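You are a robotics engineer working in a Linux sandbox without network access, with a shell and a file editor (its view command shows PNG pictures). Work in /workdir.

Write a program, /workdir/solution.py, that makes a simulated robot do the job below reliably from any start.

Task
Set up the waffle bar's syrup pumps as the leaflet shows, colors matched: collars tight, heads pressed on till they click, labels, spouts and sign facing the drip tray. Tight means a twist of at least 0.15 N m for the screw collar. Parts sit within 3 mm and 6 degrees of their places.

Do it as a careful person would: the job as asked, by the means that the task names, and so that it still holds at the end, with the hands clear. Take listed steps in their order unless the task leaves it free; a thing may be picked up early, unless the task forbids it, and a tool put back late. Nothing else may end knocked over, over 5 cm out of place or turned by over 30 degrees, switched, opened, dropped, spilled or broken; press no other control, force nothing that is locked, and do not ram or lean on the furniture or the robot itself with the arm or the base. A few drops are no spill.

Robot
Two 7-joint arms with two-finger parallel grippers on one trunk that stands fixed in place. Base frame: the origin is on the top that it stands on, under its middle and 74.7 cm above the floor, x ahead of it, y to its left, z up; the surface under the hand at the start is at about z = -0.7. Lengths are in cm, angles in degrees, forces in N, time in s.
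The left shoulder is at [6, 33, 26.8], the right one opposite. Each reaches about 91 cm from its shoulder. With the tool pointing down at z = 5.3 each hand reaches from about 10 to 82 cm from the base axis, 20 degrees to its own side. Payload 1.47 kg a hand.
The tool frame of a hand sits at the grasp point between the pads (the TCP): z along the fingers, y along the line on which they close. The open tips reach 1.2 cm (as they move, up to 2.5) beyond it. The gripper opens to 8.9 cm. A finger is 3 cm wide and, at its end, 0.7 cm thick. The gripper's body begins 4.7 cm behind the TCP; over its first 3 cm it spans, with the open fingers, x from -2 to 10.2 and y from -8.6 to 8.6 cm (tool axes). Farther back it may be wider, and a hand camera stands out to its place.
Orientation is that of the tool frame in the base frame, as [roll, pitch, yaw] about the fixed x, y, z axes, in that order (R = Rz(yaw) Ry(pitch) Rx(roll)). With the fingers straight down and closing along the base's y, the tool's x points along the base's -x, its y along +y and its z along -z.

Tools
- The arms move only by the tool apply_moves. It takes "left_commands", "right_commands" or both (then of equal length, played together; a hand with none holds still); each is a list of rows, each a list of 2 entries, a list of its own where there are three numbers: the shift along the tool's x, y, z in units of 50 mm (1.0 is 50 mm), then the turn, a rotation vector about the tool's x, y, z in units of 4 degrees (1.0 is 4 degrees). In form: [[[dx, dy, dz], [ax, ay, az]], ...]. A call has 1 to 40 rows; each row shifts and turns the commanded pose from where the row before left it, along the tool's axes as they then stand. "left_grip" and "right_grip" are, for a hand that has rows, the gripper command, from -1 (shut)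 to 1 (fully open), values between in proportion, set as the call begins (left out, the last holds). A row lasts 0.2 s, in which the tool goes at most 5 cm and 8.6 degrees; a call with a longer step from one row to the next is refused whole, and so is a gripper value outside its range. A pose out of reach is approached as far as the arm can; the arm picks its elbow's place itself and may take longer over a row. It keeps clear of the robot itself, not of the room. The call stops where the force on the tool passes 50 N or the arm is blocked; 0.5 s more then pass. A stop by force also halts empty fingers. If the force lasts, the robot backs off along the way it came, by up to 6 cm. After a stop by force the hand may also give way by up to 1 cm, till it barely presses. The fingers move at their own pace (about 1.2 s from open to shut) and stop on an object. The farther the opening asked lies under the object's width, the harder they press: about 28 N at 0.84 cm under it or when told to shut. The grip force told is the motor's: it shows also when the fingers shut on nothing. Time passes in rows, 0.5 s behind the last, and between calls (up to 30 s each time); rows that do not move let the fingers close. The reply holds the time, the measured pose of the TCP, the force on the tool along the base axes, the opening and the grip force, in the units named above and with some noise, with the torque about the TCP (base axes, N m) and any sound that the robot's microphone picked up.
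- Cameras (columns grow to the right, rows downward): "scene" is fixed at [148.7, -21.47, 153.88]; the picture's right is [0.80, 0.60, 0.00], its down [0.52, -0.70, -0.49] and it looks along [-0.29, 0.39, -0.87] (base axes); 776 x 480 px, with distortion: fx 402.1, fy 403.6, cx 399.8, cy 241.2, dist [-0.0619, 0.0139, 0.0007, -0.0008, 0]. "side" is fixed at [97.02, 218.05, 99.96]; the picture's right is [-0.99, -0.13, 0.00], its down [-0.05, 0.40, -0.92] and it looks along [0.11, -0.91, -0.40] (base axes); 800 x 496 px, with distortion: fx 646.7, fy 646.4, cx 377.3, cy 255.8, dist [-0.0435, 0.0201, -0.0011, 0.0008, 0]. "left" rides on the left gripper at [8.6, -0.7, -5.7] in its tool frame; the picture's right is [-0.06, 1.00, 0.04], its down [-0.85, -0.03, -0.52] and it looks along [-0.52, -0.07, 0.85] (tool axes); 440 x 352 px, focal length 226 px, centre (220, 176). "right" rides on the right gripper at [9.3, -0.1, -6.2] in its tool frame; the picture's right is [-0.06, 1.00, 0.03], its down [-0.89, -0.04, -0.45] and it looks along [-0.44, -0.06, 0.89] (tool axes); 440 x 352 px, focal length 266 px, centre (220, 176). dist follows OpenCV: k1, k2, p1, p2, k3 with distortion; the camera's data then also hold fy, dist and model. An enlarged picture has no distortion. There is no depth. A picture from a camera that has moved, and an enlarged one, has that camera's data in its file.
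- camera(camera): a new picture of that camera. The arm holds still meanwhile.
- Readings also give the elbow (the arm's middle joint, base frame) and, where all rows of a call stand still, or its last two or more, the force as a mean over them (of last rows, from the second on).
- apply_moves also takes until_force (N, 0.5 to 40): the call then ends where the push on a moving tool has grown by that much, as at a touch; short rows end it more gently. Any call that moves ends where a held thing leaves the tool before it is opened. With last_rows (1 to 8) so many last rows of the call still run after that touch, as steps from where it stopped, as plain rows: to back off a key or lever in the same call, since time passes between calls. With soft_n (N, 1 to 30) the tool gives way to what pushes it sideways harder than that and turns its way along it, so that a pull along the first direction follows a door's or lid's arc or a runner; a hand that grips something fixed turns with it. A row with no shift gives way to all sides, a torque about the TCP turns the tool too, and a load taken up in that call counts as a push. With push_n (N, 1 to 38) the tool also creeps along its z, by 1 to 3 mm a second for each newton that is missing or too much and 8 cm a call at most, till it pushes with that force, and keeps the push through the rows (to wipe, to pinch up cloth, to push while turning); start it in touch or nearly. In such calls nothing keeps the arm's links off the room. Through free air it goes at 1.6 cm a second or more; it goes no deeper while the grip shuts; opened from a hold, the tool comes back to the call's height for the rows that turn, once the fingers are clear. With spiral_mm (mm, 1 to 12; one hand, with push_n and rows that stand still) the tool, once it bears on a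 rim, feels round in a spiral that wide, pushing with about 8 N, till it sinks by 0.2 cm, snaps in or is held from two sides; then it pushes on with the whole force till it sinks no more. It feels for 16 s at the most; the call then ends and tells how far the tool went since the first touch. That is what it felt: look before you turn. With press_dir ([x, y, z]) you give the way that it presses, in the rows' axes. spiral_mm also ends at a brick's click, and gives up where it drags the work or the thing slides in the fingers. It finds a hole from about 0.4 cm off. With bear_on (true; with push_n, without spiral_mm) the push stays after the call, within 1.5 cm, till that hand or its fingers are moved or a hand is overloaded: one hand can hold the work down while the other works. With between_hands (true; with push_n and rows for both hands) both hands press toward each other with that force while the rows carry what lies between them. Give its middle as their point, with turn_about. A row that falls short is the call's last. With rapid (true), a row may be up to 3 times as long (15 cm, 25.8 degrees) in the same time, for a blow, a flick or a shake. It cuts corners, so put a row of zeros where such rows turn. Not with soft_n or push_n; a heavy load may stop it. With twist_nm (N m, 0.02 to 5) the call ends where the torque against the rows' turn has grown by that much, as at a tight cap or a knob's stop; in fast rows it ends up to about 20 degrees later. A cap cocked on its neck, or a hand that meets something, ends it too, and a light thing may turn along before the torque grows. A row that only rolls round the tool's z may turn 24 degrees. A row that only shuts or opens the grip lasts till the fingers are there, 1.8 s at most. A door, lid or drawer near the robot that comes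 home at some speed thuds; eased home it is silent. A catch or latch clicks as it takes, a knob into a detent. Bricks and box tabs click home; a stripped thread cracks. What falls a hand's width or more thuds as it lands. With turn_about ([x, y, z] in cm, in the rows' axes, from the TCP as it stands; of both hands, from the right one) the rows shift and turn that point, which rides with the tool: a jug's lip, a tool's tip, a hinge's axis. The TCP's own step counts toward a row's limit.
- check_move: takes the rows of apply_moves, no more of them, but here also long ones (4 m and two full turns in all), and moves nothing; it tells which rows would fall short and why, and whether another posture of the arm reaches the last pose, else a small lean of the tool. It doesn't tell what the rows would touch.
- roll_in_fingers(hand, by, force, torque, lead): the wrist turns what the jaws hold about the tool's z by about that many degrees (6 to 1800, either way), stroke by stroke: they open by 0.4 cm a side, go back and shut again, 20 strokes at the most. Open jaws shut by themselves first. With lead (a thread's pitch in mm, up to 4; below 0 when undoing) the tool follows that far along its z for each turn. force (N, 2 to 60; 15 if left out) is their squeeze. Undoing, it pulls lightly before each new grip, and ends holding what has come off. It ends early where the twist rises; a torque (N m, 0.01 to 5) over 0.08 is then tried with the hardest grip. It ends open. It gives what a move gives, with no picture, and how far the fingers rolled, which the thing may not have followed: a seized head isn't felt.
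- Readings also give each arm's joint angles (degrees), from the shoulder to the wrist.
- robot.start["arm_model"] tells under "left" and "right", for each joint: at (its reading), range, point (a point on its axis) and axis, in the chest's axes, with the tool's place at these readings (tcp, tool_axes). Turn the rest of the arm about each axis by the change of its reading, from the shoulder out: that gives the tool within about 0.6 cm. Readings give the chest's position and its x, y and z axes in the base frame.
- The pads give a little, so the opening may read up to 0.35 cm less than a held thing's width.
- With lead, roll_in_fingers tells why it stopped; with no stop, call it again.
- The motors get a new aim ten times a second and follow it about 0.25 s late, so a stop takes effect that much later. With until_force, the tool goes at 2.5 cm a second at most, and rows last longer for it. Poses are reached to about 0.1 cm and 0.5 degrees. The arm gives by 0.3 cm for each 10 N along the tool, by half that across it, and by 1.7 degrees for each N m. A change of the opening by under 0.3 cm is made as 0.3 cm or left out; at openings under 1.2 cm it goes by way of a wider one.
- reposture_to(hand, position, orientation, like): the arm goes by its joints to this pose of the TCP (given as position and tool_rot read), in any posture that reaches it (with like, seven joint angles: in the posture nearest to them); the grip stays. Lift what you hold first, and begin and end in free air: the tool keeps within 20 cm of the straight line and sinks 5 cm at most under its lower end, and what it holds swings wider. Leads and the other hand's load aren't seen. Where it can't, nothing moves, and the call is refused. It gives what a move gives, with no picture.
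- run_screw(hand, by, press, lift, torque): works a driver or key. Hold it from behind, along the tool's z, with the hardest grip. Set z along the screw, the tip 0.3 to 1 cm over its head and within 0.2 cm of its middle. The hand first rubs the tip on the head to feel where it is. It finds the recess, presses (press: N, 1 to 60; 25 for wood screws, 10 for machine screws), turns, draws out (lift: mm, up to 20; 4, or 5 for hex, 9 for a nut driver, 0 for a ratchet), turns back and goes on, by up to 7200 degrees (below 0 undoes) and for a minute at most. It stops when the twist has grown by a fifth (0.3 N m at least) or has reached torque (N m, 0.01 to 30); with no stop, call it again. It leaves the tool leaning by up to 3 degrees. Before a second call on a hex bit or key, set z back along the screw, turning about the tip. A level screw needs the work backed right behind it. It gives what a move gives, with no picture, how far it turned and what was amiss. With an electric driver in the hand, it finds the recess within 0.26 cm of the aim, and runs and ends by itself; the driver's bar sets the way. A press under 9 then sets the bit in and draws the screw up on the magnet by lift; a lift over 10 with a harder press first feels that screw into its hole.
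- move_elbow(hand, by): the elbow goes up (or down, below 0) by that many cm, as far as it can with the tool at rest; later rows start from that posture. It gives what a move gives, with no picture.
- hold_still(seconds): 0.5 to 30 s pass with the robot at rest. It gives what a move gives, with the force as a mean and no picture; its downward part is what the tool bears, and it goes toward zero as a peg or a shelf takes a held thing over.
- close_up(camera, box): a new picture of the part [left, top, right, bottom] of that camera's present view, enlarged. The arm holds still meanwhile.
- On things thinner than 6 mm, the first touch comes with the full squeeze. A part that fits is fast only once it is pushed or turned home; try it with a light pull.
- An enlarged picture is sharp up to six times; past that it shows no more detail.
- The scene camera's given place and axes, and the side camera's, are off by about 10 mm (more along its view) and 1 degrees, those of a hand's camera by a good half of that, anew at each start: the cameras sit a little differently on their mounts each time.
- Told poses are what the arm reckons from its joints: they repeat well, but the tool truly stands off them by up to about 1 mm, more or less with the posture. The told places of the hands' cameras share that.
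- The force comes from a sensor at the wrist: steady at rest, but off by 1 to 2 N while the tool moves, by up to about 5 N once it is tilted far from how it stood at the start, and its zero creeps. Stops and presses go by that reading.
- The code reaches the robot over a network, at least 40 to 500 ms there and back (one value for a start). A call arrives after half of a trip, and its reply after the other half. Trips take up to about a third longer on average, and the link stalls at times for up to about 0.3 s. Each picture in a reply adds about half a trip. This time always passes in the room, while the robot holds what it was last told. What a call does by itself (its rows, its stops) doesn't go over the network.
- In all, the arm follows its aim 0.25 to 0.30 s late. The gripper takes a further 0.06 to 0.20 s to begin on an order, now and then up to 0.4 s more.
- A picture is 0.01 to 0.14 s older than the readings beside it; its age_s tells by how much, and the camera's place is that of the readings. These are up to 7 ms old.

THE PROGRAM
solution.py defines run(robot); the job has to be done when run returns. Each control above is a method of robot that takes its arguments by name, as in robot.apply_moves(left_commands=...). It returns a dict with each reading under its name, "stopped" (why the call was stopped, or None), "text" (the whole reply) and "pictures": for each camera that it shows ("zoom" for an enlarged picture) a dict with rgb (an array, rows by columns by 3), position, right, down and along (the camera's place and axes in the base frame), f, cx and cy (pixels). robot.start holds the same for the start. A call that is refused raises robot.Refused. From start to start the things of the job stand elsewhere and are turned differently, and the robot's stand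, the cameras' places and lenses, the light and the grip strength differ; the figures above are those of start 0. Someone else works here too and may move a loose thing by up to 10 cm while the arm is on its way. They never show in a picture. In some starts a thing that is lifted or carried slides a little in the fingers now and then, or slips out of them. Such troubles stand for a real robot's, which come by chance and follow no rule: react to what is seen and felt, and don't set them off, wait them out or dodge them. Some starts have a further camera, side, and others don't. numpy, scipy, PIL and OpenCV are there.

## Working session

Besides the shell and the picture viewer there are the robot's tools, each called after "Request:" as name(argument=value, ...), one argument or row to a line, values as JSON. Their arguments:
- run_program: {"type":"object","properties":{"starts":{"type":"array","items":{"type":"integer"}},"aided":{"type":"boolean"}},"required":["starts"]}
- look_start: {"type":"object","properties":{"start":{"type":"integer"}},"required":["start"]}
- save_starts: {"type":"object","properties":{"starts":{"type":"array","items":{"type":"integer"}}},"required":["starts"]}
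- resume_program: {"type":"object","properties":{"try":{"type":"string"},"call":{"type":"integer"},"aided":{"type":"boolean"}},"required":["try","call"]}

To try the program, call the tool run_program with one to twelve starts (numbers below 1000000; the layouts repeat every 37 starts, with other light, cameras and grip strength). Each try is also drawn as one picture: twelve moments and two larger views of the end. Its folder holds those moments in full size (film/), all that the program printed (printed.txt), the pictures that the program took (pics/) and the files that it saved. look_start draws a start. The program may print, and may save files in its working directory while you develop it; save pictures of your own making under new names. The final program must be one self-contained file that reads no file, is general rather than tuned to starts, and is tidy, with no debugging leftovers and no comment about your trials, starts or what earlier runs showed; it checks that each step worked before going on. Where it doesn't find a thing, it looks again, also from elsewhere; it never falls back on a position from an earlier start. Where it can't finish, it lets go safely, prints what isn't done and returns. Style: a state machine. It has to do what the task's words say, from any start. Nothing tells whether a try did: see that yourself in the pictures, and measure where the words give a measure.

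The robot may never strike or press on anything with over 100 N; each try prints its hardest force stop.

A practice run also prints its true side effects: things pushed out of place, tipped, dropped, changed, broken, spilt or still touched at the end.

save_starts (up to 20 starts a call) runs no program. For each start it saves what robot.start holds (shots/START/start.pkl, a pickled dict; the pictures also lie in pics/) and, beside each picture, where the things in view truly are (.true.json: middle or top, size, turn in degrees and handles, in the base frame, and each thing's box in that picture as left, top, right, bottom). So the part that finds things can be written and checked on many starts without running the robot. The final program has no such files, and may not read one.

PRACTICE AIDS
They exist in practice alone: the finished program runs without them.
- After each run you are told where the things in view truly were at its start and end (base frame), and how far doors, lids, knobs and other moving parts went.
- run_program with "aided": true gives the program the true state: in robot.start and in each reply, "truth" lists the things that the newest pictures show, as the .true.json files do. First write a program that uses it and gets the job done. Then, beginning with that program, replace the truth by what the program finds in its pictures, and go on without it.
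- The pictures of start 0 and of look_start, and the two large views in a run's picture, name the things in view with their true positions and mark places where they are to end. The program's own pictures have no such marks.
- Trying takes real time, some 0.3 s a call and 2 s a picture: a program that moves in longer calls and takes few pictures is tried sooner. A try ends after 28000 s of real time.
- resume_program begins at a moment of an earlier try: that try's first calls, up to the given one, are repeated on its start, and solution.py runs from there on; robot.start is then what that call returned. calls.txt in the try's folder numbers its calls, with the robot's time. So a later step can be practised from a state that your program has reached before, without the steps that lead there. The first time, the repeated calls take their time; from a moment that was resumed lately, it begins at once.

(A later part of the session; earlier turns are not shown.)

Request:
run_program(
  starts=[461,465,466,467,468,469,470,471,472,473,474,475],
)

```text
start 461: the program ran to its end; ended at 1439 s after 662 calls; force stops 0; side effects: none; picture: runs/038_start461/film.png
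truly, at the start (base frame, cm): maple syrup crock middle [30.4, -43.0, 4.2], turned -164.0 degrees; blueberry syrup crock middle [48.7, -48.9, 4.0], turned -121.0 degrees; strawberry syrup crock middle [48.2, -31.7, 4.4], turned 85.0 degrees; pump barrel middle [70.1, 27.3, 1.0], turned 90.0 degrees; pump barrel middle [62.3, 18.0, 1.0], turned -3.0 degrees; pump barrel middle [41.7, 21.0, 1.0], turned -112.0 degrees; long drip tray middle [63.4, -31.1, 0.8], turned 81.0 degrees; drip grate middle [62.1, -2.4, 0.6], turned 85.0 degrees; waffle bar sign middle [38.1, -37.8, 5.3], turned -95.0 degrees; screw collar middle [50.5, 18.2, 0.7], turned 123.0 degrees; screw collar middle [42.2, 40.5, -0.1], turned 9.0 degrees; screw collar middle [56.0, 33.3, 0.7], turned -75.0 degrees; orange pump head middle [49.6, 36.3, 1.2], turned -178.0 degrees; blue pump head middle [67.4, 33.6, 1.2], turned 178.0 degrees; red pump head middle [51.6, 28.2, 1.2], turned -64.0 degrees; syrup caddy middle [45.8, -3.1, 1.8], turned 85.0 degrees
truly, at the end (base frame, cm): maple syrup crock middle [40.8, -14.9, 5.6], turned 85.0 degrees; blueberry syrup crock middle [41.6, -6.6, 5.6], turned 84.0 degrees; strawberry syrup crock middle [42.4, 1.9, 5.6], turned 85.0 degrees; pump barrel middle [41.6, -6.5, 8.6], turned 46.0 degrees; pump barrel middle [42.4, 1.9, 8.6], turned -71.0 degrees; pump barrel middle [40.8, -14.9, 8.6], turned -54.0 degrees; long drip tray middle [49.6, -7.2, 1.5], turned -96.0 degrees; drip grate middle [49.7, -7.2, 2.5], turned 84.0 degrees; waffle bar sign middle [43.2, 10.2, 6.7], turned 85.0 degrees; screw collar middle [41.6, -6.6, 10.0], turned 19.0 degrees; screw collar middle [42.4, 1.9, 10.0], turned 111.0 degrees; screw collar middle [40.8, -14.9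, 10.0], turned -28.0 degrees; orange pump head middle [42.8, -15.1, 13.5], turned 84.0 degrees; blue pump head middle [43.6, -6.7, 13.5], turned 84.0 degrees; red pump head middle [44.4, 1.8, 13.5], turned 84.0 degrees
The syrup pumps are set up.

start 465: the program ran to its end; ended at 1279 s after 648 calls; force stops 0; side effects: none; picture: runs/038_start465/film.png
truly, at the start (base frame, cm): maple syrup crock middle [28.6, -31.1, 4.3], turned -93.0 degrees; blueberry syrup crock middle [47.2, -50.2, 3.9], turned -51.0 degrees; strawberry syrup crock middle [30.2, -46.9, 4.2], turned 165.0 degrees; pump barrel middle [69.5, 12.7, 1.2], turned -33.0 degrees; pump barrel middle [61.1, 22.0, 1.3], turned 103.0 degrees; pump barrel middle [48.8, 22.2, 1.3], turned 111.0 degrees; long drip tray middle [57.4, -32.0, 1.1], turned 83.0 degrees; drip grate middle [60.9, -3.2, 0.9], turned 83.0 degrees; waffle bar sign middle [36.0, -37.9, 5.6], turned -97.0 degrees; screw collar middle [50.1, 18.3, 1.0], turned -45.0 degrees; screw collar middle [45.3, 40.4, 0.2], turned -32.0 degrees; screw collar middle [55.0, 29.4, 1.0], turned -7.0 degrees; orange pump head middle [60.1, 39.5, 0.6], turned 70.0 degrees; blue pump head middle [59.1, 17.0, 1.4], turned 97.0 degrees; red pump head middle [67.8, 29.8, 1.4], turned 16.0 degrees; syrup bar leaflet middle [18.9, 3.9, 12.6], turned 79.0 degrees
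truly, at the end (base frame, cm): maple syrup crock middle [39.3, -15.3, 5.9], turned 83.0 degrees; blueberry syrup crock middle [40.4, -6.8, 5.9], turned 84.0 degrees; strawberry syrup crock middle [41.4, 1.6, 5.9], turned 84.0 degrees; pump barrel middle [40.4, -6.8, 8.9], turned -78.0 degrees; pump barrel middle [41.4, 1.7, 8.9], turned -44.0 degrees; pump barrel middle [39.3, -15.2, 8.9], turned 122.0 degrees; long drip tray middle [48.3, -7.7, 1.8], turned -97.0 degrees; drip grate middle [48.4, -7.8, 2.8], turned 83.0 degrees; waffle bar sign middle [42.4, 9.8, 7.0], turned 83.0 degrees; screw collar middle [39.3, -15.3, 10.3], turned -83.0 degrees; screw collar middle [41.4, 1.6, 10.3], turned 11.0 degrees; screw collar middle [40.4, -6.8, 10.3], turned 36.0 degrees; orange pump head middle [41.2, -15.5, 13.8], turned 83.0 degrees; blue pump head middle [42.4, -7.0, 13.8], turned 83.0 degrees; red pump head middle [43.4, 1.4, 13.8], turned 83.0 degrees
The syrup pumps are set up.

start 466: the program ran to its end; ended at 1431 s after 654 calls; force stops 0; side effects: none; picture: runs/038_start466/film.png
truly, at the start (base frame, cm): maple syrup crock middle [32.2, -30.8, 4.1], turned -89.0 degrees; blueberry syrup crock middle [33.8, -41.8, 4.5], turned -176.0 degrees; strawberry syrup crock middle [40.9, -21.8, 4.9], turned 80.0 degrees; pump barrel middle [35.2, 21.7, 0.7], turned 49.0 degrees; pump barrel middle [56.0, 44.5, 0.7], turned -49.0 degrees; pump barrel middle [41.5, 37.8, 1.5], turned -100.0 degrees; long drip tray middle [65.5, -32.0, 1.3], turned -89.0 degrees; drip grate middle [62.6, 2.6, 1.1], turned 89.0 degrees; waffle bar sign middle [41.4, -34.5, 5.8], turned -91.0 degrees; screw collar middle [35.7, 41.2, 0.8],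 turned -65.0 degrees; screw collar middle [41.8, 44.4, 0.4], turned -72.0 degrees; screw collar middle [61.0, 38.8, 1.2], turned 143.0 degrees; orange pump head middle [57.9, 19.3, 1.6], turned 76.0 degrees; blue pump head middle [47.9, 46.5, 0.8], turned 165.0 degrees; red pump head middle [56.7, 28.8, 1.6], turned -118.0 degrees; syrup caddy middle [46.4, 0.6, 2.3], turned 89.0 degrees
truly, at the end (base frame, cm): maple syrup crock middle [42.4, -11.6, 6.1], turned 89.0 degrees; blueberry syrup crock middle [42.5, -3.0, 6.1], turned 90.0 degrees; strawberry syrup crock middle [42.7, 5.4, 6.1], turned 89.0 degrees; pump barrel middle [42.7, 5.4, 9.1], turned -134.0 degrees; pump barrel middle [42.5, -3.0, 9.1], turned 35.0 degrees; pump barrel middle [42.4, -11.6, 9.1], turned -6.0 degrees; long drip tray middle [50.5, -3.2, 2.0], turned -91.0 degrees; drip grate middle [50.6, -3.1, 3.0], turned 89.0 degrees; waffle bar sign middle [42.8, 13.6, 7.2], turned 89.0 degrees; screw collar middle [42.5, -3.0, 10.5], turned -43.0 degrees; screw collar middle [42.7, 5.4, 10.5], turned 58.0 degrees; screw collar middle [42.4, -11.6, 10.5], turned -68.0 degrees; orange pump head middle [44.4, -11.7, 14.0], turned 89.0 degrees; blue pump head middle [44.5, -3.1, 14.1], turned 89.0 degrees; red pump head middle [44.7, 5.3, 14.0], turned 89.0 degrees
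orange pump's crock: the part is not where it was
The syrup pumps are set up.

start 467: the program ran to its end; ended at 1487 s after 632 calls; force stops 1, the hardest at 50 N; side effects: none; picture: runs/038_start467/film.png
truly, at the start (base frame, cm): maple syrup crock middle [36.5, -18.1, 5.0], turned -3.0 degrees; blueberry syrup crock middle [69.0, -22.9, 5.0], turned 3.0 degrees; strawberry syrup crock middle [35.6, -41.2, 4.6], turned 51.0 degrees; pump barrel middle [49.9, 25.1, 1.6], turned 2.0 degrees; pump barrel middle [46.5, 50.5, 0.8], turned 59.0 degrees; pump barrel middle [32.3, 32.1, 1.0], turned 37.0 degrees; long drip tray middle [61.8, -22.8, 1.4], turned 91.0 degrees; drip grate middle [61.1, 6.2, 1.2], turned 91.0 degrees; waffle bar sign middle [41.5, -31.8, 5.9], turned -89.0 degrees; screw collar middle [62.0, 23.7, 1.3], turned 109.0 degrees; screw collar middle [40.4, 43.5, 1.3], turned 48.0 degrees; screw collar middle [44.8, 31.6, 1.3], turned -103.0 degrees; orange pump head middle [53.1, 32.8, 1.8], turned -100.0 degrees; blue pump head middle [61.5, 48.3, 1.0], turned 138.0 degrees; red pump head middle [65.7, 37.6, 1.8], turned 140.0 degrees; syrup caddy middle [45.0, 3.6, 2.4], turned 91.0 degrees
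truly, at the end (base frame, cm): maple syrup crock middle [41.5, -8.8, 6.2], turned 93.0 degrees; blueberry syrup crock middle [41.4, -0.4, 6.2], turned 91.0 degrees; strawberry syrup crock middle [41.1, 8.2, 6.2], turned 91.0 degrees; pump barrel middle [41.5, -8.8, 9.2], turned -20.0 degrees; pump barrel middle [41.1, 8.2, 9.2], turned -95.0 degrees; pump barrel middle [41.3, -0.3, 9.2], turned 112.0 degrees; long drip tray middle [49.3, 0.0, 2.1], turned -89.0 degrees; drip grate middle [49.4, 0.1, 3.1], turned -89.0 degrees; waffle bar sign middle [40.9, 16.5, 7.3], turned 91.0 degrees; screw collar middle [41.1, 8.2, 10.6], turned 64.0 degrees; screw collar middle [41.5, -8.8, 10.6], turned -77.0 degrees; screw collar middle [41.4, -0.4, 10.6], turned 128.0 degrees; orange pump head middle [43.5, -8.8, 14.1], turned 91.0 degrees; blue pump head middle [43.3, -0.3, 14.1], turned 92.0 degrees; red pump head middle [43.1, 8.3, 14.2], turned 92.0 degrees
The syrup pumps are set up.

start 468: the program ran to its end; ended at 1403 s after 671 calls; force stops 0; side effects: none; picture: runs/038_start468/film.png
truly, at the start (base frame, cm): maple syrup crock middle [39.7, -23.1, 5.1], turned 173.0 degrees; blueberry syrup crock middle [49.0, -42.8, 4.6], turned 135.0 degrees; strawberry syrup crock middle [31.6, -23.8, 4.6], turned -14.0 degrees; pump barrel middle [34.6, 36.0, 1.4], turned 131.0 degrees; pump barrel middle [58.6, 38.3, 1.6], turned 134.0 degrees; pump barrel middle [47.1, 43.5, 1.3], turned 162.0 degrees; long drip tray middle [60.8, -24.4, 1.5], turned 89.0 degrees; drip grate middle [61.2, 4.6, 1.3], turned 89.0 degrees; waffle bar sign middle [40.2, -32.6, 6.0], turned 88.0 degrees; screw collar middle [36.8, 23.9, 1.4], turned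 -168.0 degrees; screw collar middle [43.2, 42.4, 1.4], turned -46.0 degrees; screw collar middle [53.4, 29.3, 1.4], turned 142.0 degrees; orange pump head middle [62.5, 25.1, 1.8], turned -123.0 degrees; blue pump head middle [57.7, 45.4, 1.0], turned 10.0 degrees; red pump head middle [62.0, 32.4, 1.8], turned -113.0 degrees; syrup caddy middle [45.0, 2.6, 2.5], turned 89.0 degrees
truly, at the end (base frame, cm): maple syrup crock middle [40.9, -9.7, 6.3], turned 89.0 degrees; blueberry syrup crock middle [41.1, -1.1, 6.3], turned 90.0 degrees; strawberry syrup crock middle [41.2, 7.4, 6.3], turned 90.0 degrees; pump barrel middle [41.1, -1.2, 9.2], turned 9.0 degrees; pump barrel middle [41.0, -9.7, 9.2], turned -157.0 degrees; pump barrel middle [41.3, 7.3, 9.2], turned -13.0 degrees; long drip tray middle [49.1, -1.2, 2.2], turned -91.0 degrees; drip grate middle [49.2, -1.2, 3.2], turned -91.0 degrees; waffle bar sign middle [41.3, 15.5, 7.4], turned 89.0 degrees; screw collar middle [41.2, 7.4, 10.6], turned 143.0 degrees; screw collar middle [40.9, -9.7, 10.6], turned -168.0 degrees; screw collar middle [41.1, -1.1, 10.6], turned 142.0 degrees; orange pump head middle [43.0, -9.8, 14.1], turned 90.0 degrees; blue pump head middle [43.1, -1.2, 14.2], turned 90.0 degrees; red pump head middle [43.2, 7.3, 14.2], turned 90.0 degrees; folded orange t-shirt middle [38.5, 48.3, -13.8]
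The syrup pumps are set up.

start 469: the program ran to its end; ended at 1466 s after 662 calls; force stops 0; side effects: none; picture: runs/038_start469/film.png
truly, at the start (base frame, cm): maple syrup crock middle [52.6, -41.2, 4.4], turned 120.0 degrees; blueberry syrup crock middle [53.5, -32.4, 5.2], turned 93.0 degrees; strawberry syrup crock middle [32.8, -21.7, 4.4], turned 77.0 degrees; pump barrel middle [33.5, 24.3, 1.0], turned -11.0 degrees; pump barrel middle [59.3, 46.0, 1.4], turned -167.0 degrees; pump barrel middle [49.8, 38.2, 1.8], turned -93.0 degrees; long drip tray middle [64.0, -21.4, 1.6], turned 93.0 degrees; drip grate middle [62.6, 7.6, 1.4], turned 93.0 degrees; waffle bar sign middle [44.0, -30.9, 6.1], turned -85.0 degrees; screw collar middle [34.0, 30.9, 1.2], turned -29.0 degrees; screw collar middle [62.2, 33.4, 1.5], turned -146.0 degrees; screw collar middle [40.2, 41.7, 1.5], turned 142.0 degrees; orange pump head middle [49.1, 32.0, 2.0], turned 39.0 degrees; blue pump head middle [53.2, 44.6, 2.0], turned 157.0 degrees; red pump head middle [66.4, 42.9, 2.0], turned 86.0 degrees; syrup caddy middle [46.6, 4.6, 2.6], turned 93.0 degrees
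truly, at the end (base frame, cm): maple syrup crock middle [43.2, -7.9, 6.4], turned 94.0 degrees; blueberry syrup crock middle [42.9, 0.5, 6.4], turned 93.0 degrees; strawberry syrup crock middle [42.5, 9.0, 6.4], turned 93.0 degrees; pump barrel middle [42.4, 9.0, 9.4], turned -176.0 degrees; pump barrel middle [42.9, 0.6, 9.4], turned -6.0 degrees; pump barrel middle [43.2, -7.9, 9.4], turned -7.0 degrees; long drip tray middle [50.8, 0.9, 2.3], turned 93.0 degrees; drip grate middle [50.9, 1.0, 3.3], turned 93.0 degrees; waffle bar sign middle [42.0, 17.3, 7.5], turned 93.0 degrees; screw collar middle [42.5, 9.0, 10.8], turned 171.0 degrees; screw collar middle [42.9, 0.5, 10.8], turned -176.0 degrees; screw collar middle [43.2, -7.9, 10.8], turned 175.0 degrees; orange pump head middle [45.2, -7.8, 14.4], turned 93.0 degrees; blue pump head middle [44.9, 0.7, 14.3], turned 93.0 degrees; red pump head middle [44.4, 9.1, 14.3], turned 93.0 degrees
The syrup pumps are set up.

start 470: the program ran to its end; ended at 1929 s after 754 calls; force stops 1, the hardest at 50 N; side effects: none; picture: runs/038_start470/film.png
truly, at the start (base frame, cm): maple syrup crock middle [38.3, -34.5, 5.0], turned -170.0 degrees; blueberry syrup crock middle [33.1, -45.9, 4.5], turned -5.0 degrees; strawberry syrup crock middle [45.8, -51.0, 4.5], turned 174.0 degrees; pump barrel middle [35.9, 19.0, 0.8], turned 23.0 degrees; pump barrel middle [42.8, 26.9, 5.6], turned 68.0 degrees; pump barrel middle [48.0, 38.4, 0.7], turned -47.0 degrees; long drip tray middle [62.8, -33.7, 1.4], turned 88.0 degrees; drip grate middle [64.1, -4.7, 1.2], turned 88.0 degrees; waffle bar sign middle [42.0, -41.3, 5.9], turned -92.0 degrees; screw collar middle [70.4, 23.6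, 1.3], turned -34.0 degrees; screw collar middle [65.4, 37.1, 0.5], turned 20.0 degrees; screw collar middle [54.4, 31.9, 1.3], turned -75.0 degrees; orange pump head middle [51.8, 25.4, 1.7], turned -93.0 degrees; blue pump head middle [69.5, 13.4, 1.7], turned 75.0 degrees; red pump head middle [56.3, 19.1, 1.7], turned -10.0 degrees; syrup caddy middle [47.9, -6.3, 2.4], turned 88.0 degrees
truly, at the end (base frame, cm): maple syrup crock middle [43.3, -18.5, 6.2], turned 87.0 degrees; blueberry syrup crock middle [43.7, -10.0, 6.2], turned 87.0 degrees; strawberry syrup crock middle [44.3, -1.5, 6.2], turned 87.0 degrees; pump barrel middle [44.2, -1.5, 9.2], turned 0.0 degrees; pump barrel middle [43.3, -18.5, 9.2], turned 155.0 degrees; pump barrel middle [43.8, -10.0, 9.2], turned -20.0 degrees; long drip tray middle [51.7, -10.4, 2.1], turned -93.0 degrees; drip grate middle [51.8, -10.4, 3.1], turned 87.0 degrees; waffle bar sign middle [44.7, 6.8, 7.3], turned 87.0 degrees; screw collar middle [43.3, -18.5, 10.6], turned 156.0 degrees; screw collar middle [44.3, -1.5, 10.6], turned -97.0 degrees; screw collar middle [43.7, -10.0, 10.6], turned 102.0 degrees; orange pump head middle [45.3, -18.6, 14.1], turned 87.0 degrees; blue pump head middle [45.8, -10.1, 14.1], turned 87.0 degrees; red pump head middle [46.2, -1.6, 14.1], turned 86.0 degrees
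tray: the part does not go in
tray: the part does not go in
tray: the part does not go in
The syrup pumps are set up.

start 471: the program ran to its end; ended at 1363 s after 655 calls; force stops 0; side effects: none; picture: runs/038_start471/film.png
truly, at the start (base frame, cm): maple syrup crock middle [34.8, -40.2, 4.8], turned -116.0 degrees; blueberry syrup crock middle [30.9, -26.2, 4.3], turned 49.0 degrees; strawberry syrup crock middle [53.4, -44.8, 4.3], turned 35.0 degrees; pump barrel middle [36.1, 20.8, 1.6], turned -179.0 degrees; pump barrel middle [55.4, 33.1, 1.6], turned 74.0 degrees; pump barrel middle [33.4, 43.6, 0.8], turned 78.0 degrees; long drip tray middle [62.0, -25.2, 1.5], turned 92.0 degrees; drip grate middle [65.7, 4.5, 1.3], turned -86.0 degrees; waffle bar sign middle [41.7, -34.3, 6.0], turned -88.0 degrees; screw collar middle [43.8, 23.8, 1.4], turned 120.0 degrees; screw collar middle [47.6, 30.5, 1.4], turned -100.0 degrees; screw collar middle [35.8, 39.0, 1.4], turned -110.0 degrees; orange pump head middle [45.9, 42.3, 1.0], turned 86.0 degrees; blue pump head middle [57.5, 38.8, 1.8], turned 115.0 degrees; red pump head middle [68.3, 28.0, 1.0], turned -138.0 degrees; syrup caddy middle [45.2, 1.1, 2.5], turned 92.0 degrees
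truly, at the end (base frame, cm): maple syrup crock middle [41.7, -11.4, 6.3], turned 92.0 degrees; blueberry syrup crock middle [41.4, -2.8, 6.3], turned 93.0 degrees; strawberry syrup crock middle [41.2, 5.7, 6.3], turned 93.0 degrees; pump barrel middle [41.4, -2.9, 9.3], turned -44.0 degrees; pump barrel middle [41.6, -11.3, 9.3], turned -35.0 degrees; pump barrel middle [41.2, 5.6, 9.3], turned -10.0 degrees; long drip tray middle [49.4, -2.6, 2.2], turned 91.0 degrees; drip grate middle [49.5, -2.6, 3.2], turned -89.0 degrees; waffle bar sign middle [41.0, 13.9, 7.4], turned 91.0 degrees; screw collar middle [41.2, 5.7, 10.6], turned 6.0 degrees; screw collar middle [41.4, -2.8, 10.6], turned 14.0 degrees; screw collar middle [41.7, -11.4, 10.6], turned 146.0 degrees; orange pump head middle [43.6, -11.3, 14.2], turned 93.0 degrees; blue pump head middle [43.4, -2.8, 14.2], turned 92.0 degrees; red pump head middle [43.2, 5.8, 14.2], turned 94.0 degrees
The syrup pumps are set up.

start 472: the program ran to its end; ended at 1626 s after 758 calls; force stops 0; side effects: none; picture: runs/038_start472/film.png
truly, at the start (base frame, cm): maple syrup crock middle [43.3, -30.0, 5.3], turned -90.0 degrees; blueberry syrup crock middle [38.7, -50.9, 4.5], turned -20.0 degrees; strawberry syrup crock middle [34.8, -34.8, 4.5], turned -90.0 degrees; pump barrel middle [42.4, 14.4, 5.9], turned -165.0 degrees; pump barrel middle [50.8, 15.6, 1.8], turned 94.0 degrees; pump barrel middle [59.7, 37.3, 1.2], turned 117.0 degrees; long drip tray middle [65.0, -32.2, 1.7], turned 93.0 degrees; drip grate middle [63.7, -3.2, 1.5], turned 93.0 degrees; waffle bar sign middle [44.9, -41.6, 6.2], turned -87.0 degrees; screw collar middle [68.5, 11.8, 1.6],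 turned 47.0 degrees; screw collar middle [54.1, 35.5, 1.3], turned 66.0 degrees; screw collar middle [44.8, 33.7, 1.6], turned -136.0 degrees; orange pump head middle [65.8, 23.0, 2.0], turned 14.0 degrees; blue pump head middle [61.6, 16.5, 2.0], turned 71.0 degrees; red pump head middle [36.2, 26.8, 2.0], turned -38.0 degrees; syrup bar leaflet middle [21.4, -5.8, 13.2], turned 93.0 degrees
truly, at the end (base frame, cm): maple syrup crock middle [44.4, -18.7, 6.5], turned 93.0 degrees; blueberry syrup crock middle [44.0, -10.2, 6.5], turned 93.0 degrees; strawberry syrup crock middle [43.7, -1.7, 6.5], turned 93.0 degrees; pump barrel middle [44.4, -18.6, 9.5], turned 1.0 degrees; pump barrel middle [44.0, -10.2, 9.5], turned 114.0 degrees; pump barrel middle [43.7, -1.7, 9.5], turned -121.0 degrees; long drip tray middle [52.0, -9.8, 2.4], turned -87.0 degrees; drip grate middle [52.0, -9.7, 3.4], turned -88.0 degrees; waffle bar sign middle [43.2, 6.5, 7.6], turned 93.0 degrees; screw collar middle [43.7, -1.7, 10.8], turned -175.0 degrees; screw collar middle [44.0, -10.2, 10.8], turned -25.0 degrees; screw collar middle [44.4, -18.7, 10.8], turned -75.0 degrees; orange pump head middle [46.4, -18.6, 14.4], turned 92.0 degrees; blue pump head middle [46.0, -10.0, 14.4], turned 93.0 degrees; red pump head middle [45.6, -1.7, 14.4], turned 92.0 degrees
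tray: the part is not where it was
The syrup pumps are set up.

start 473: the program ran to its end; ended at 1512 s after 662 calls; force stops 1, the hardest at 50 N; side effects: none; picture: runs/038_start473/film.png
truly, at the start (base frame, cm): maple syrup crock middle [39.3, -22.7, 4.4], turned -96.0 degrees; blueberry syrup crock middle [45.9, -44.5, 3.6], turned 79.0 degrees; strawberry syrup crock middle [36.5, -29.0, 4.4], turned -16.0 degrees; pump barrel middle [41.5, 22.3, 5.0], turned -111.0 degrees; pump barrel middle [38.5, 28.9, 1.0], turned -178.0 degrees; pump barrel middle [50.7, 42.6, 0.6], turned -62.0 degrees; long drip tray middle [62.0, -25.2, 0.8], turned 90.0 degrees; drip grate middle [62.0, 3.8, 0.6], turned 90.0 degrees; waffle bar sign middle [41.5, -33.7, 5.3], turned -90.0 degrees; screw collar middle [68.7, 11.4, 0.7], turned 69.0 degrees; screw collar middle [36.0, 39.9, 0.7], turned 157.0 degrees; screw collar middle [45.3, 39.4, 0.7], turned 82.0 degrees; orange pump head middle [59.2, 27.1, 1.2], turned 76.0 degrees; blue pump head middle [66.4, 27.4, 1.2], turned -165.0 degrees; red pump head middle [62.0, 35.6, 1.2], turned -71.0 degrees; syrup bar leaflet middle [24.5, 10.0, 12.4], turned 90.0 degrees
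truly, at the end (base frame, cm): maple syrup crock middle [42.0, -10.8, 5.6], turned 91.0 degrees; blueberry syrup crock middle [42.1, -2.3, 5.6], turned 90.0 degrees; strawberry syrup crock middle [42.1, 6.3, 5.6], turned 91.0 degrees; pump barrel middle [42.0, -10.8, 8.6], turned -16.0 degrees; pump barrel middle [42.1, -2.3, 8.6], turned -113.0 degrees; pump barrel middle [42.0, 6.3, 8.6], turned -149.0 degrees; long drip tray middle [50.0, -2.2, 1.5], turned 90.0 degrees; drip grate middle [50.1, -2.2, 2.5], turned 90.0 degrees; waffle bar sign middle [42.0, 14.5, 6.7], turned 91.0 degrees; screw collar middle [42.1, 6.3, 10.0], turned -88.0 degrees; screw collar middle [42.0, -10.8, 10.0], turned 35.0 degrees; screw collar middle [42.1, -2.3, 10.0], turned 43.0 degrees; orange pump head middle [44.0, -10.8, 13.5], turned 90.0 degrees; blue pump head middle [44.1, -2.3, 13.5], turned 90.0 degrees; red pump head middle [44.0, 6.3, 13.5], turned 90.0 degrees
The syrup pumps are set up.

start 474: the program ran to its end; ended at 1363 s after 648 calls; force stops 0; side effects: none; picture: runs/038_start474/film.png
truly, at the start (base frame, cm): maple syrup crock middle [43.4, -28.7, 5.3], turned 122.0 degrees; blueberry syrup crock middle [69.0, -48.3, 4.5], turned 11.0 degrees; strawberry syrup crock middle [38.1, -39.7, 4.8], turned 2.0 degrees; pump barrel middle [32.4, 20.7, 1.0], turned 31.0 degrees; pump barrel middle [37.8, 39.0, 1.0], turned 56.0 degrees; pump barrel middle [36.8, 32.3, 1.8], turned -175.0 degrees; long drip tray middle [66.4, -29.3, 1.7], turned 94.0 degrees; drip grate middle [64.6, -0.3, 1.5], turned 94.0 degrees; waffle bar sign middle [46.5, -39.0, 6.2], turned -85.0 degrees; screw collar middle [68.5, 14.2, 1.6], turned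 -59.0 degrees; screw collar middle [47.7, 26.3, 1.6], turned 168.0 degrees; screw collar middle [60.7, 41.1, 0.8], turned 17.0 degrees; orange pump head middle [51.2, 21.8, 2.0], turned 81.0 degrees; blue pump head middle [49.3, 41.2, 1.2], turned -158.0 degrees; red pump head middle [65.8, 32.6, 2.0], turned 33.0 degrees; syrup caddy middle [48.6, -3.6, 2.7], turned 94.0 degrees
truly, at the end (base frame, cm): maple syrup crock middle [45.1, -16.3, 6.5], turned 92.0 degrees; blueberry syrup crock middle [44.6, -7.8, 6.5], turned 92.0 degrees; strawberry syrup crock middle [44.4, 0.7, 6.5], turned 92.0 degrees; pump barrel middle [44.4, 0.7, 9.4], turned 42.0 degrees; pump barrel middle [44.6, -7.7, 9.4], turned -5.0 degrees; pump barrel middle [45.0, -16.2, 9.4], turned -52.0 degrees; long drip tray middle [52.6, -7.3, 2.4], turned 92.0 degrees; drip grate middle [52.7, -7.3, 3.4], turned 92.0 degrees; waffle bar sign middle [44.0, 9.1, 7.6], turned 92.0 degrees; screw collar middle [45.1, -16.3, 10.8], turned -30.0 degrees; screw collar middle [44.6, -7.8, 10.8], turned -73.0 degrees; screw collar middle [44.4, 0.7, 10.8], turned 64.0 degrees; orange pump head middle [47.0, -16.1, 14.3], turned 93.0 degrees; blue pump head middle [46.6, -7.6, 14.3], turned 93.0 degrees; red pump head middle [46.4, 0.8, 14.4], turned 92.0 degrees
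The syrup pumps are set up.

start 475: the program ran to its end; ended at 1530 s after 685 calls; force stops 1, the hardest at 50 N; side effects: none; picture: runs/038_start475/film.png
truly, at the start (base frame, cm): maple syrup crock middle [39.5, -29.4, 5.0], turned -7.0 degrees; blueberry syrup crock middle [34.0, -48.2, 4.6], turned -86.0 degrees; strawberry syrup crock middle [49.4, -33.1, 5.0], turned 84.0 degrees; pump barrel middle [73.9, 10.3, 1.2], turned 112.0 degrees; pump barrel middle [69.0, 21.2, 1.6], turned -103.0 degrees; pump barrel middle [37.6, 28.3, 0.8], turned -7.0 degrees; long drip tray middle [60.5, -32.7, 1.4], turned 84.0 degrees; drip grate middle [63.4, -3.8, 1.2], turned 84.0 degrees; waffle bar sign middle [39.3, -39.1, 5.9], turned -96.0 degrees; screw collar middle [55.6, 14.5, 1.3], turned 33.0 degrees; screw collar middle [53.8, 40.4, 0.5], turned 13.0 degrees; screw collar middle [62.9, 38.6, 0.5], turned -42.0 degrees; orange pump head middle [63.7, 27.4, 1.8], turned 83.0 degrees; blue pump head middle [54.9, 29.8, 1.8], turned 169.0 degrees; red pump head middle [61.9, 16.6, 1.8], turned -116.0 degrees; syrup caddy middle [47.1, -4.5, 2.4], turned 84.0 degrees
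truly, at the end (base frame, cm): maple syrup crock middle [40.2, -16.7, 6.2], turned 84.0 degrees; blueberry syrup crock middle [41.3, -8.3, 6.2], turned 83.0 degrees; strawberry syrup crock middle [42.4, 0.2, 6.2], turned 84.0 degrees; pump barrel middle [41.3, -8.3, 9.2], turned -58.0 degrees; pump barrel middle [40.2, -16.7, 9.2], turned -58.0 degrees; pump barrel middle [42.4, 0.2, 9.2], turned 87.0 degrees; long drip tray middle [49.2, -9.4, 2.1], turned -97.0 degrees; drip grate middle [49.3, -9.5, 3.1], turned 83.0 degrees; waffle bar sign middle [43.4, 8.3, 7.3], turned 83.0 degrees; screw collar middle [40.2, -16.7, 10.6], turned 156.0 degrees; screw collar middle [41.3, -8.3, 10.6], turned -106.0 degrees; screw collar middle [42.4, 0.2, 10.6], turned -99.0 degrees; orange pump head middle [42.2, -16.9, 14.1], turned 83.0 degrees; blue pump head middle [43.3, -8.6, 14.1], turned 83.0 degrees; red pump head middle [44.3, -0.1, 14.1], turned 82.0 degrees
grate: the caddy is not where it was
The syrup pumps are set up.
```

```bash
cd /workdir; ls runs/038_start470 runs/038_start470/film | head -30; sed -n 58,112p runs/038_start470/calls.txt | cut -c1-200 | head -60
```

```text
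runs/038_start470:
calls.txt
film
film.png
pics
printed.txt
solution.py

runs/038_start470/film:
00_0s.png
01_44s.png
02_117s.png
03_190s.png
04_281s.png
05_432s.png
06_669s.png
07_923s.png
08_1226s.png
09_1469s.png
10_1719s.png
11_1929s.png
58 153.6 s close_up
59 156.4 s apply_moves
60 158.3 s apply_moves
61 160.7 s reposture_to
62 166.1 s apply_moves
63 166.6 s close_up
64 167.3 s close_up
65 169.3 s apply_moves
66 172.1 s apply_moves
67 189.7 s apply_moves
68 191.9 s apply_moves
69 193.2 s reposture_to
70 197.8 s apply_moves
71 198.4 s close_up
72 199.1 s close_up
73 201.1 s apply_moves
74 203.8 s apply_moves
75 221.4 s apply_moves
76 224.2 s apply_moves
77 226.5 s reposture_to
78 235.6 s apply_moves
79 240.7 s apply_moves
80 242.3 s apply_moves
81 244.3 s apply_moves
82 245.9 s apply_moves
83 248.1 s apply_moves
84 251.3 s reposture_to
85 251.8 s close_up
86 257.5 s reposture_to
87 257.9 s close_up
88 262.3 s reposture_to
89 262.8 s close_up
90 281.4 s reposture_to
91 281.9 s close_up
92 285.2 s reposture_to
93 285.6 s close_up
94 291.4 s reposture_to
95 292.0 s close_up
96 295.4 s reposture_to
97 295.9 s close_up
98 301.8 s reposture_to
99 302.2 s close_up
100 305.9 s reposture_to
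101 306.3 s close_up
102 310.7 s apply_moves
103 313.4 s reposture_to
104 317.0 s apply_moves
105 317.4 s close_up
106 319.7 s apply_moves
107 320.9 s apply_moves
108 324.6 s apply_moves
109 326.5 s apply_moves
110 326.9 s close_up
111 329.9 s apply_moves
112 331.9 s apply_moves
```

View /workdir/runs/038_start470/film.png

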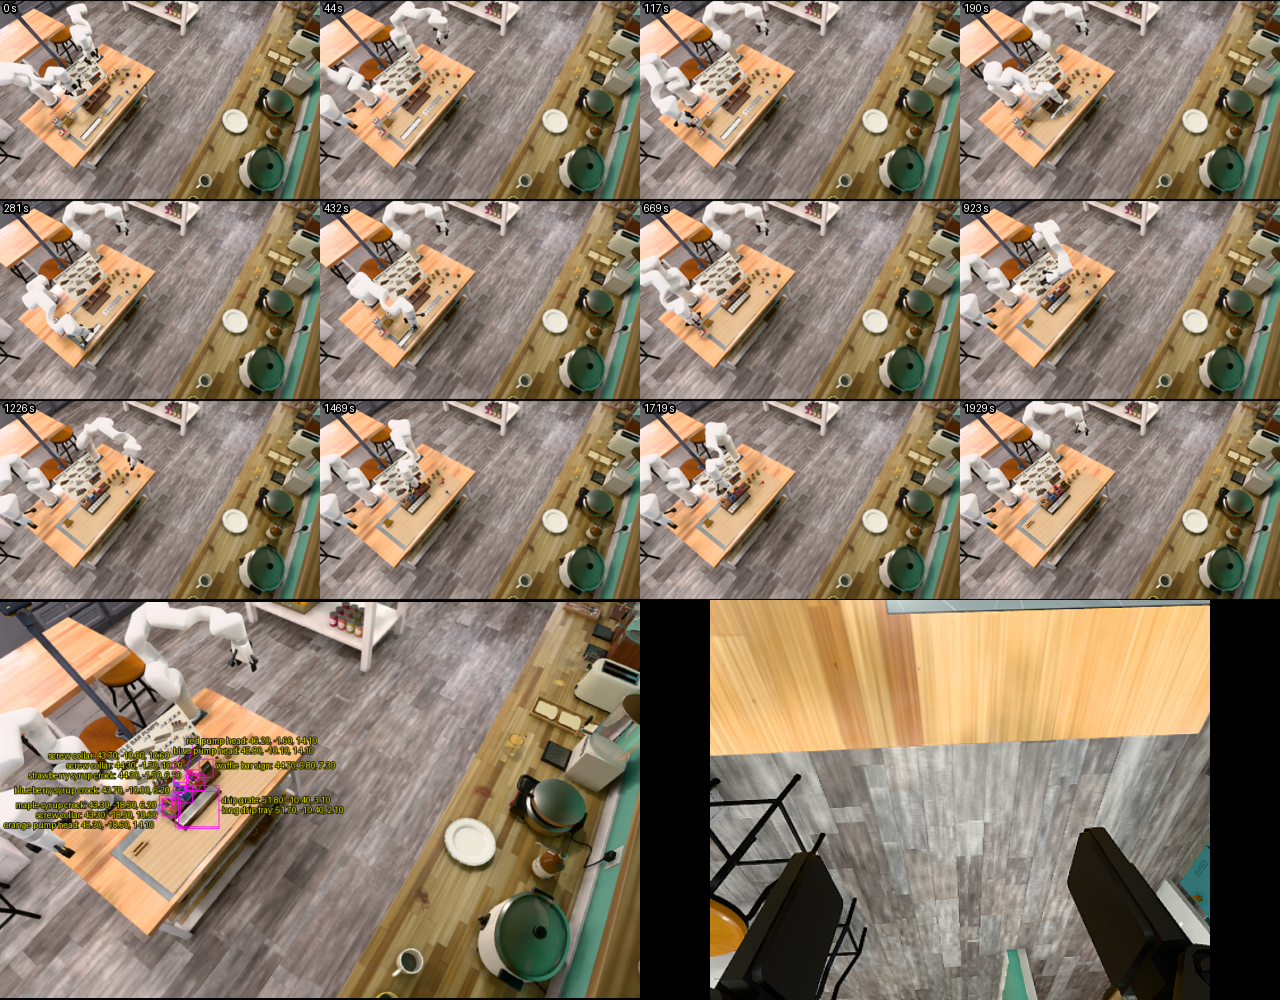

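```bash
cd /workdir && cat > dev/ends.py <<'EOF'
"""python -m dev.ends 'glob': the last frontal close view of each run"""
import glob, sys, cv2, numpy as np
ims=[]
for r in sorted(glob.glob('runs/'+sys.argv[1])):
    im=cv2.imread(sorted(glob.glob(r+'/pics/*zoom*.png'))[-2])[::-1,::-1].copy()
    cv2.putText(im,r[-3:],(4,20),0,.7,(255,0,255),2); ims.append(im)
while len(ims)%4: ims.append(0*ims[0])
cv2.imwrite('tmp/m.png',np.vstack([np.hstack(ims[k:k+4]) for k in range(0,len(ims),4)]))
EOF
ls runs/038_start470/pics | tail -4; python -m dev.ends '038_*'; cat dev/pv.py
```

```text
808_zoom.json
808_zoom.png
810_zoom.json
810_zoom.png
"""python -m dev.pv RUN a b [cols]: montage of the raw pictures of calls a..b of a run without wrapper"""
import sys,glob,cv2,numpy as np
run,a,b=sys.argv[1],int(sys.argv[2]),int(sys.argv[3]); cols=int(sys.argv[4]) if len(sys.argv)>4 else 4
ks=[int(l.split()[0]) for l in open(f'runs/{run}/calls.txt') if 'close_up' in l]
fs=sorted(glob.glob(f'runs/{run}/pics/*_zoom.png'),key=lambda f:int(f.split('/')[-1].split('_')[0]))
ims=[cv2.putText(cv2.imread(f),str(k),(3,18),0,.6,(255,0,255),2) for k,f in zip(ks,fs) if a<=k<=b]
ims+=[0*ims[0]]*(-len(ims)%cols)
cv2.imwrite('tmp/m.png',np.vstack([np.hstack(ims[i:i+cols]) for i in range(0,len(ims),cols)]))
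print(len(ks),len(fs),[f for k,f in zip(ks,fs) if a<=k<=b])
```

View /workdir/tmp/m.png

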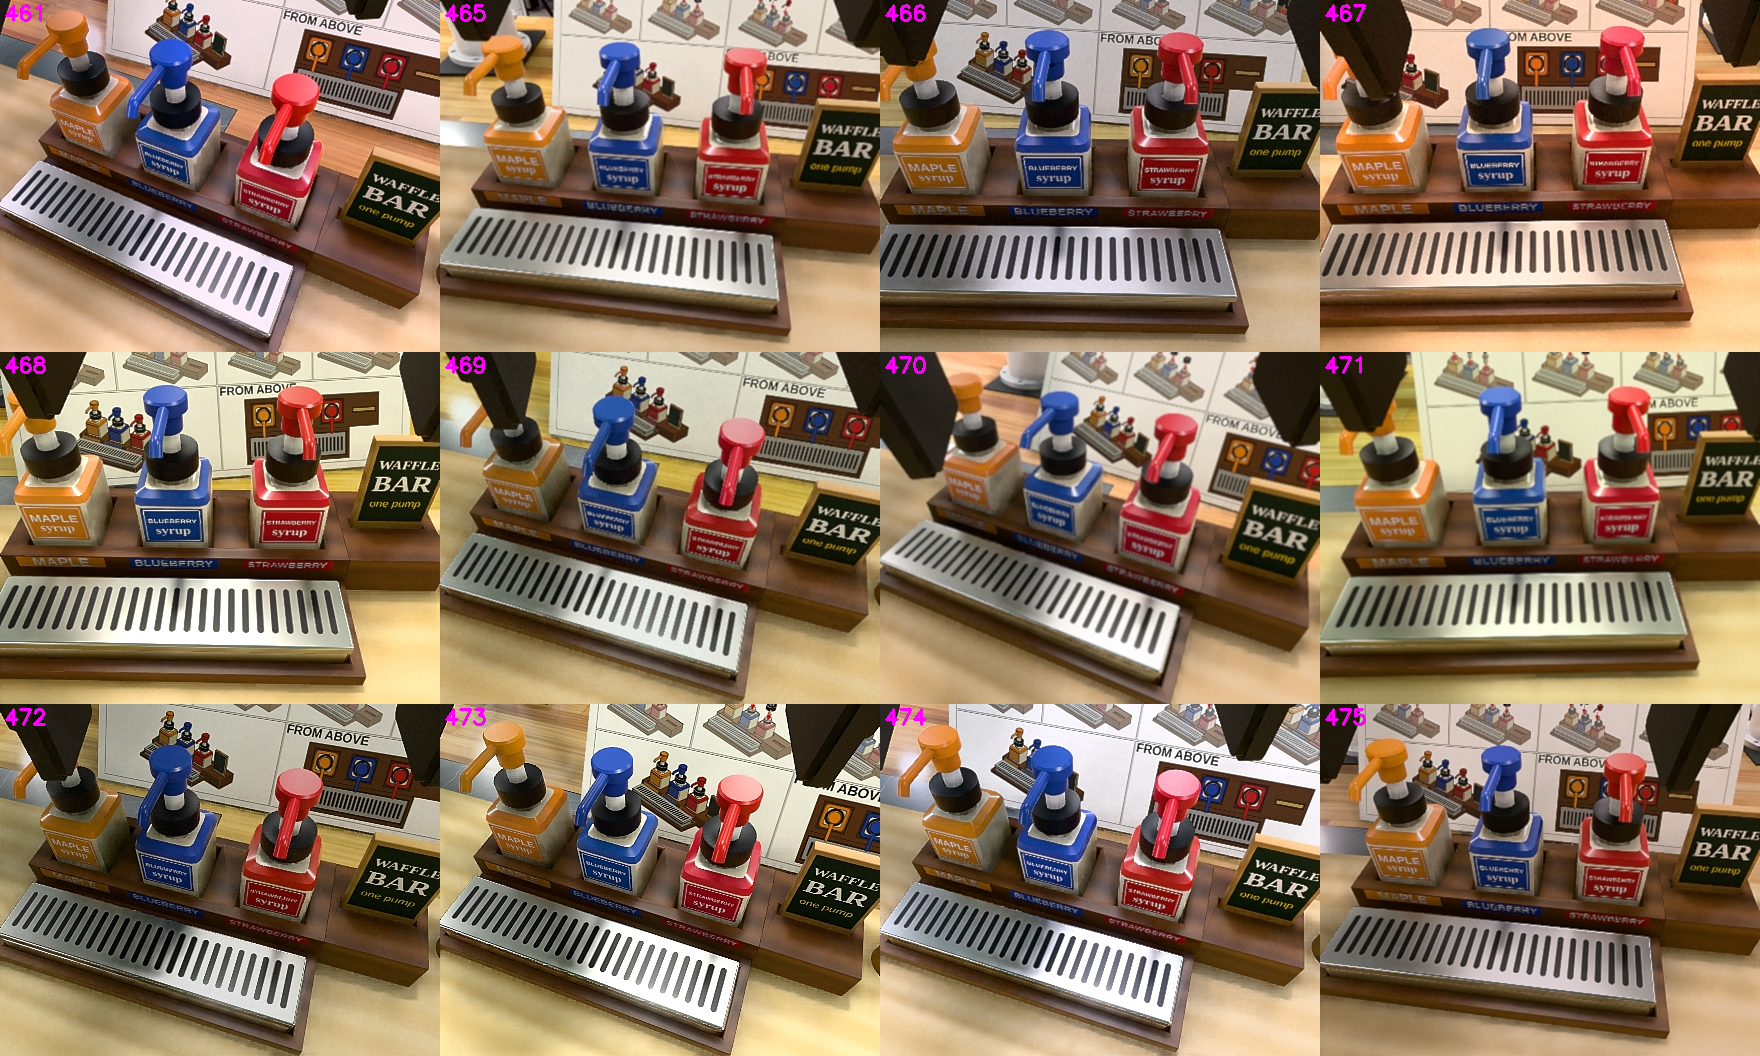

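```bash
cd /workdir && cmp solution.py old/final_038.py && echo SAME && python -m py_compile solution.py && wc -l solution.py && echo '--- file access / aids / leftovers:' && grep -nE 'open\(|np\.load|imread|imwrite|pickle|truth|\.save\(|TODO|DEBUG|debug|breakpoint' solution.py; echo '--- trial mentions:'; grep -niE '#.*(trial|run 0|start [0-9]|earlier run|layout)' solution.py; echo '--- imports:'; grep -nE '^(import|from) ' solution.py; echo '--- head:'; sed -n 1,40p solution.py; echo '--- tail:'; tail -n 90 solution.py
```

```text
SAME
2011 solution.py
--- file access / aids / leftovers:
--- trial mentions:
--- imports:
5:import contextlib
6:import copy
7:import functools
8:import itertools
10:import cv2
11:import numpy as np
12:from scipy.spatial import ConvexHull, cKDTree
13:from scipy.spatial.transform import Rotation
--- head:
"""Set up the waffle bar's syrup pumps.

Lengths are in cm, angles in degrees, forces in N; a pose is a 4 x 4 matrix in the base frame.
"""
import contextlib
import copy
import functools
import itertools

import cv2
import numpy as np
from scipy.spatial import ConvexHull, cKDTree
from scipy.spatial.transform import Rotation

X, Y, Z = np.eye(3)


class Trouble(Exception):
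    """A step did not work out."""


class NoWay(Trouble):
    """An arm can't get to a pose."""


NOTHING = (np.inf, None, None)


def leading(entry):
    """The cost or the score with which an entry begins."""
    return entry[0]


def cheaper(one, other):
    """The better of two choices, each of which begins with its cost."""
    return other if other[0] < one[0] else one


# ------------------------------------------------------------------ poses

--- tail:
        self.let_go()
        if not place.secured:
            raise Trouble("the collar does not come tight")
        return self.check

    def aim_spout(self):
        """Turns a head on its stem until its spout faces the tray."""
        arm, place, part = self.arm, self.place, self.place.part
        if place.misfit()[3] > 2:
            part.pose, self.opening = frame(part.pose[:3, 3], part.pose[:3, 0], Z), 5.0
            grasps = GRASPS["head"][:2]
            self.grasp = grasps[np.argmin(strain(arm, [part.pose @ grasp.pose for grasp in grasps], self.obstacles()))]
            hover = shift(z=5) @ self.grasp.pose
            self.travel(part.pose @ hover)
            self.seize(hover)
            arm.held, part.pose = None, placed(place.seat, part.pose[:3, 3])
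            arm.line(part.pose @ inverse(arm.hold), twist_nm=0.3)
            self.let_go()
        return self.press

    def press(self):
        """Presses on the head with the shut fingertips until it clicks."""
        arm, place, self.arm.heard = self.arm, self.place, ""
        tool = self.over_pump(2.1, 0)
        arm.grip(0)
        self.travel(shift(z=3) @ tool)
        if not arm.line(tool, 0.15, until_force=4):
            raise Trouble("the head is not on its stem")
        arm.bear_down(20 if place.secured else 41)
        arm.line(shift(z=5) @ tool, 1.0)
        place.secured = place.secured or "snap" in arm.heard or place.tries > 2
        if not place.secured:
            raise Trouble("the head does not click")
        return self.check

    def check(self):
        """Looks whether the part sits at its place."""
        place, part, views, wide = self.place, self.place.part, [], []
        while len(views) < 2:
            views.append(self.look_at(part, views, None if views else -self.caddy.pose[:3, 1]))
            wide.append(self.arm.shoot())
        self.follow_caddy(wide)
        others, guesses = self.besides(part), [part.pose, placed(part.pose, place.seat[:3, 3])]
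        score, part.pose = search(part.name, part.colour, views, others, self.board, (), guesses)[0]
        self.refine(part, views)
        marked, sure = marked_way(part, views, others) if part.name in MARKS else (part.pose, True)
        if score < POSSIBLE or not place.holds() or sure and gap(marked, part.pose)[1] > 45:
            raise Trouble("the part does not sit right")
        place.done = True
        return self.choose

    def inspect(self):
        """Looks once more whether all parts still sit at their places."""
        self.inspections += 1
        points, views = np.vstack([sprinkle(place.part)[::10] for place in self.places]), []
        for side in (-1, 0, 1):
            views.append(self.look(points, points, 28, views, self.caddy.pose[:3, :3] @ (side, -1, 1)))
        self.follow_caddy(views)
        for place in self.places:
            part, hidden = place.part, place.name in ("tray", "barrel")
            pose, share = fit(part.shape, part.pose, views, self.besides(part), 0.6, (0.2, 0.2, 0.2, 1, 1, 5))
            place.done = hidden or share > 0.15 and part.shape.stray(pose, part.pose) < 0.5
        return self.finish if all(place.done for place in self.places) else self.choose

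    def recover(self):
        """Gets clear after a setback; a held part is in turn tried again and put down."""
        if not self.places:
            return self.survey if self.setbacks < 4 else self.finish
        arm, place = self.arm, self.place
        self.caddy.doubtful |= bool(place and place.near(8))
        if not arm.held and arm.room(self.obstacles(), arm.pose) < 1.2:
            self.let_go()
        arm.edge_out(self.obstacles())
        if self.other(arm).held:
            self.use(self.other(arm))
            return self.put_down
        if not arm.held:
            return self.choose
        return self.carry_over if place.tries % 2 and place.tries < TRIES else self.put_down

    def finish(self):
        """Lets go of what is held and takes both hands out of the way."""
        for self.arm in (self.arm, self.other(self.arm)):
            if self.arm.held:
                self.set_free()
            self.park()


def run(robot):
    Job(robot).run()
```

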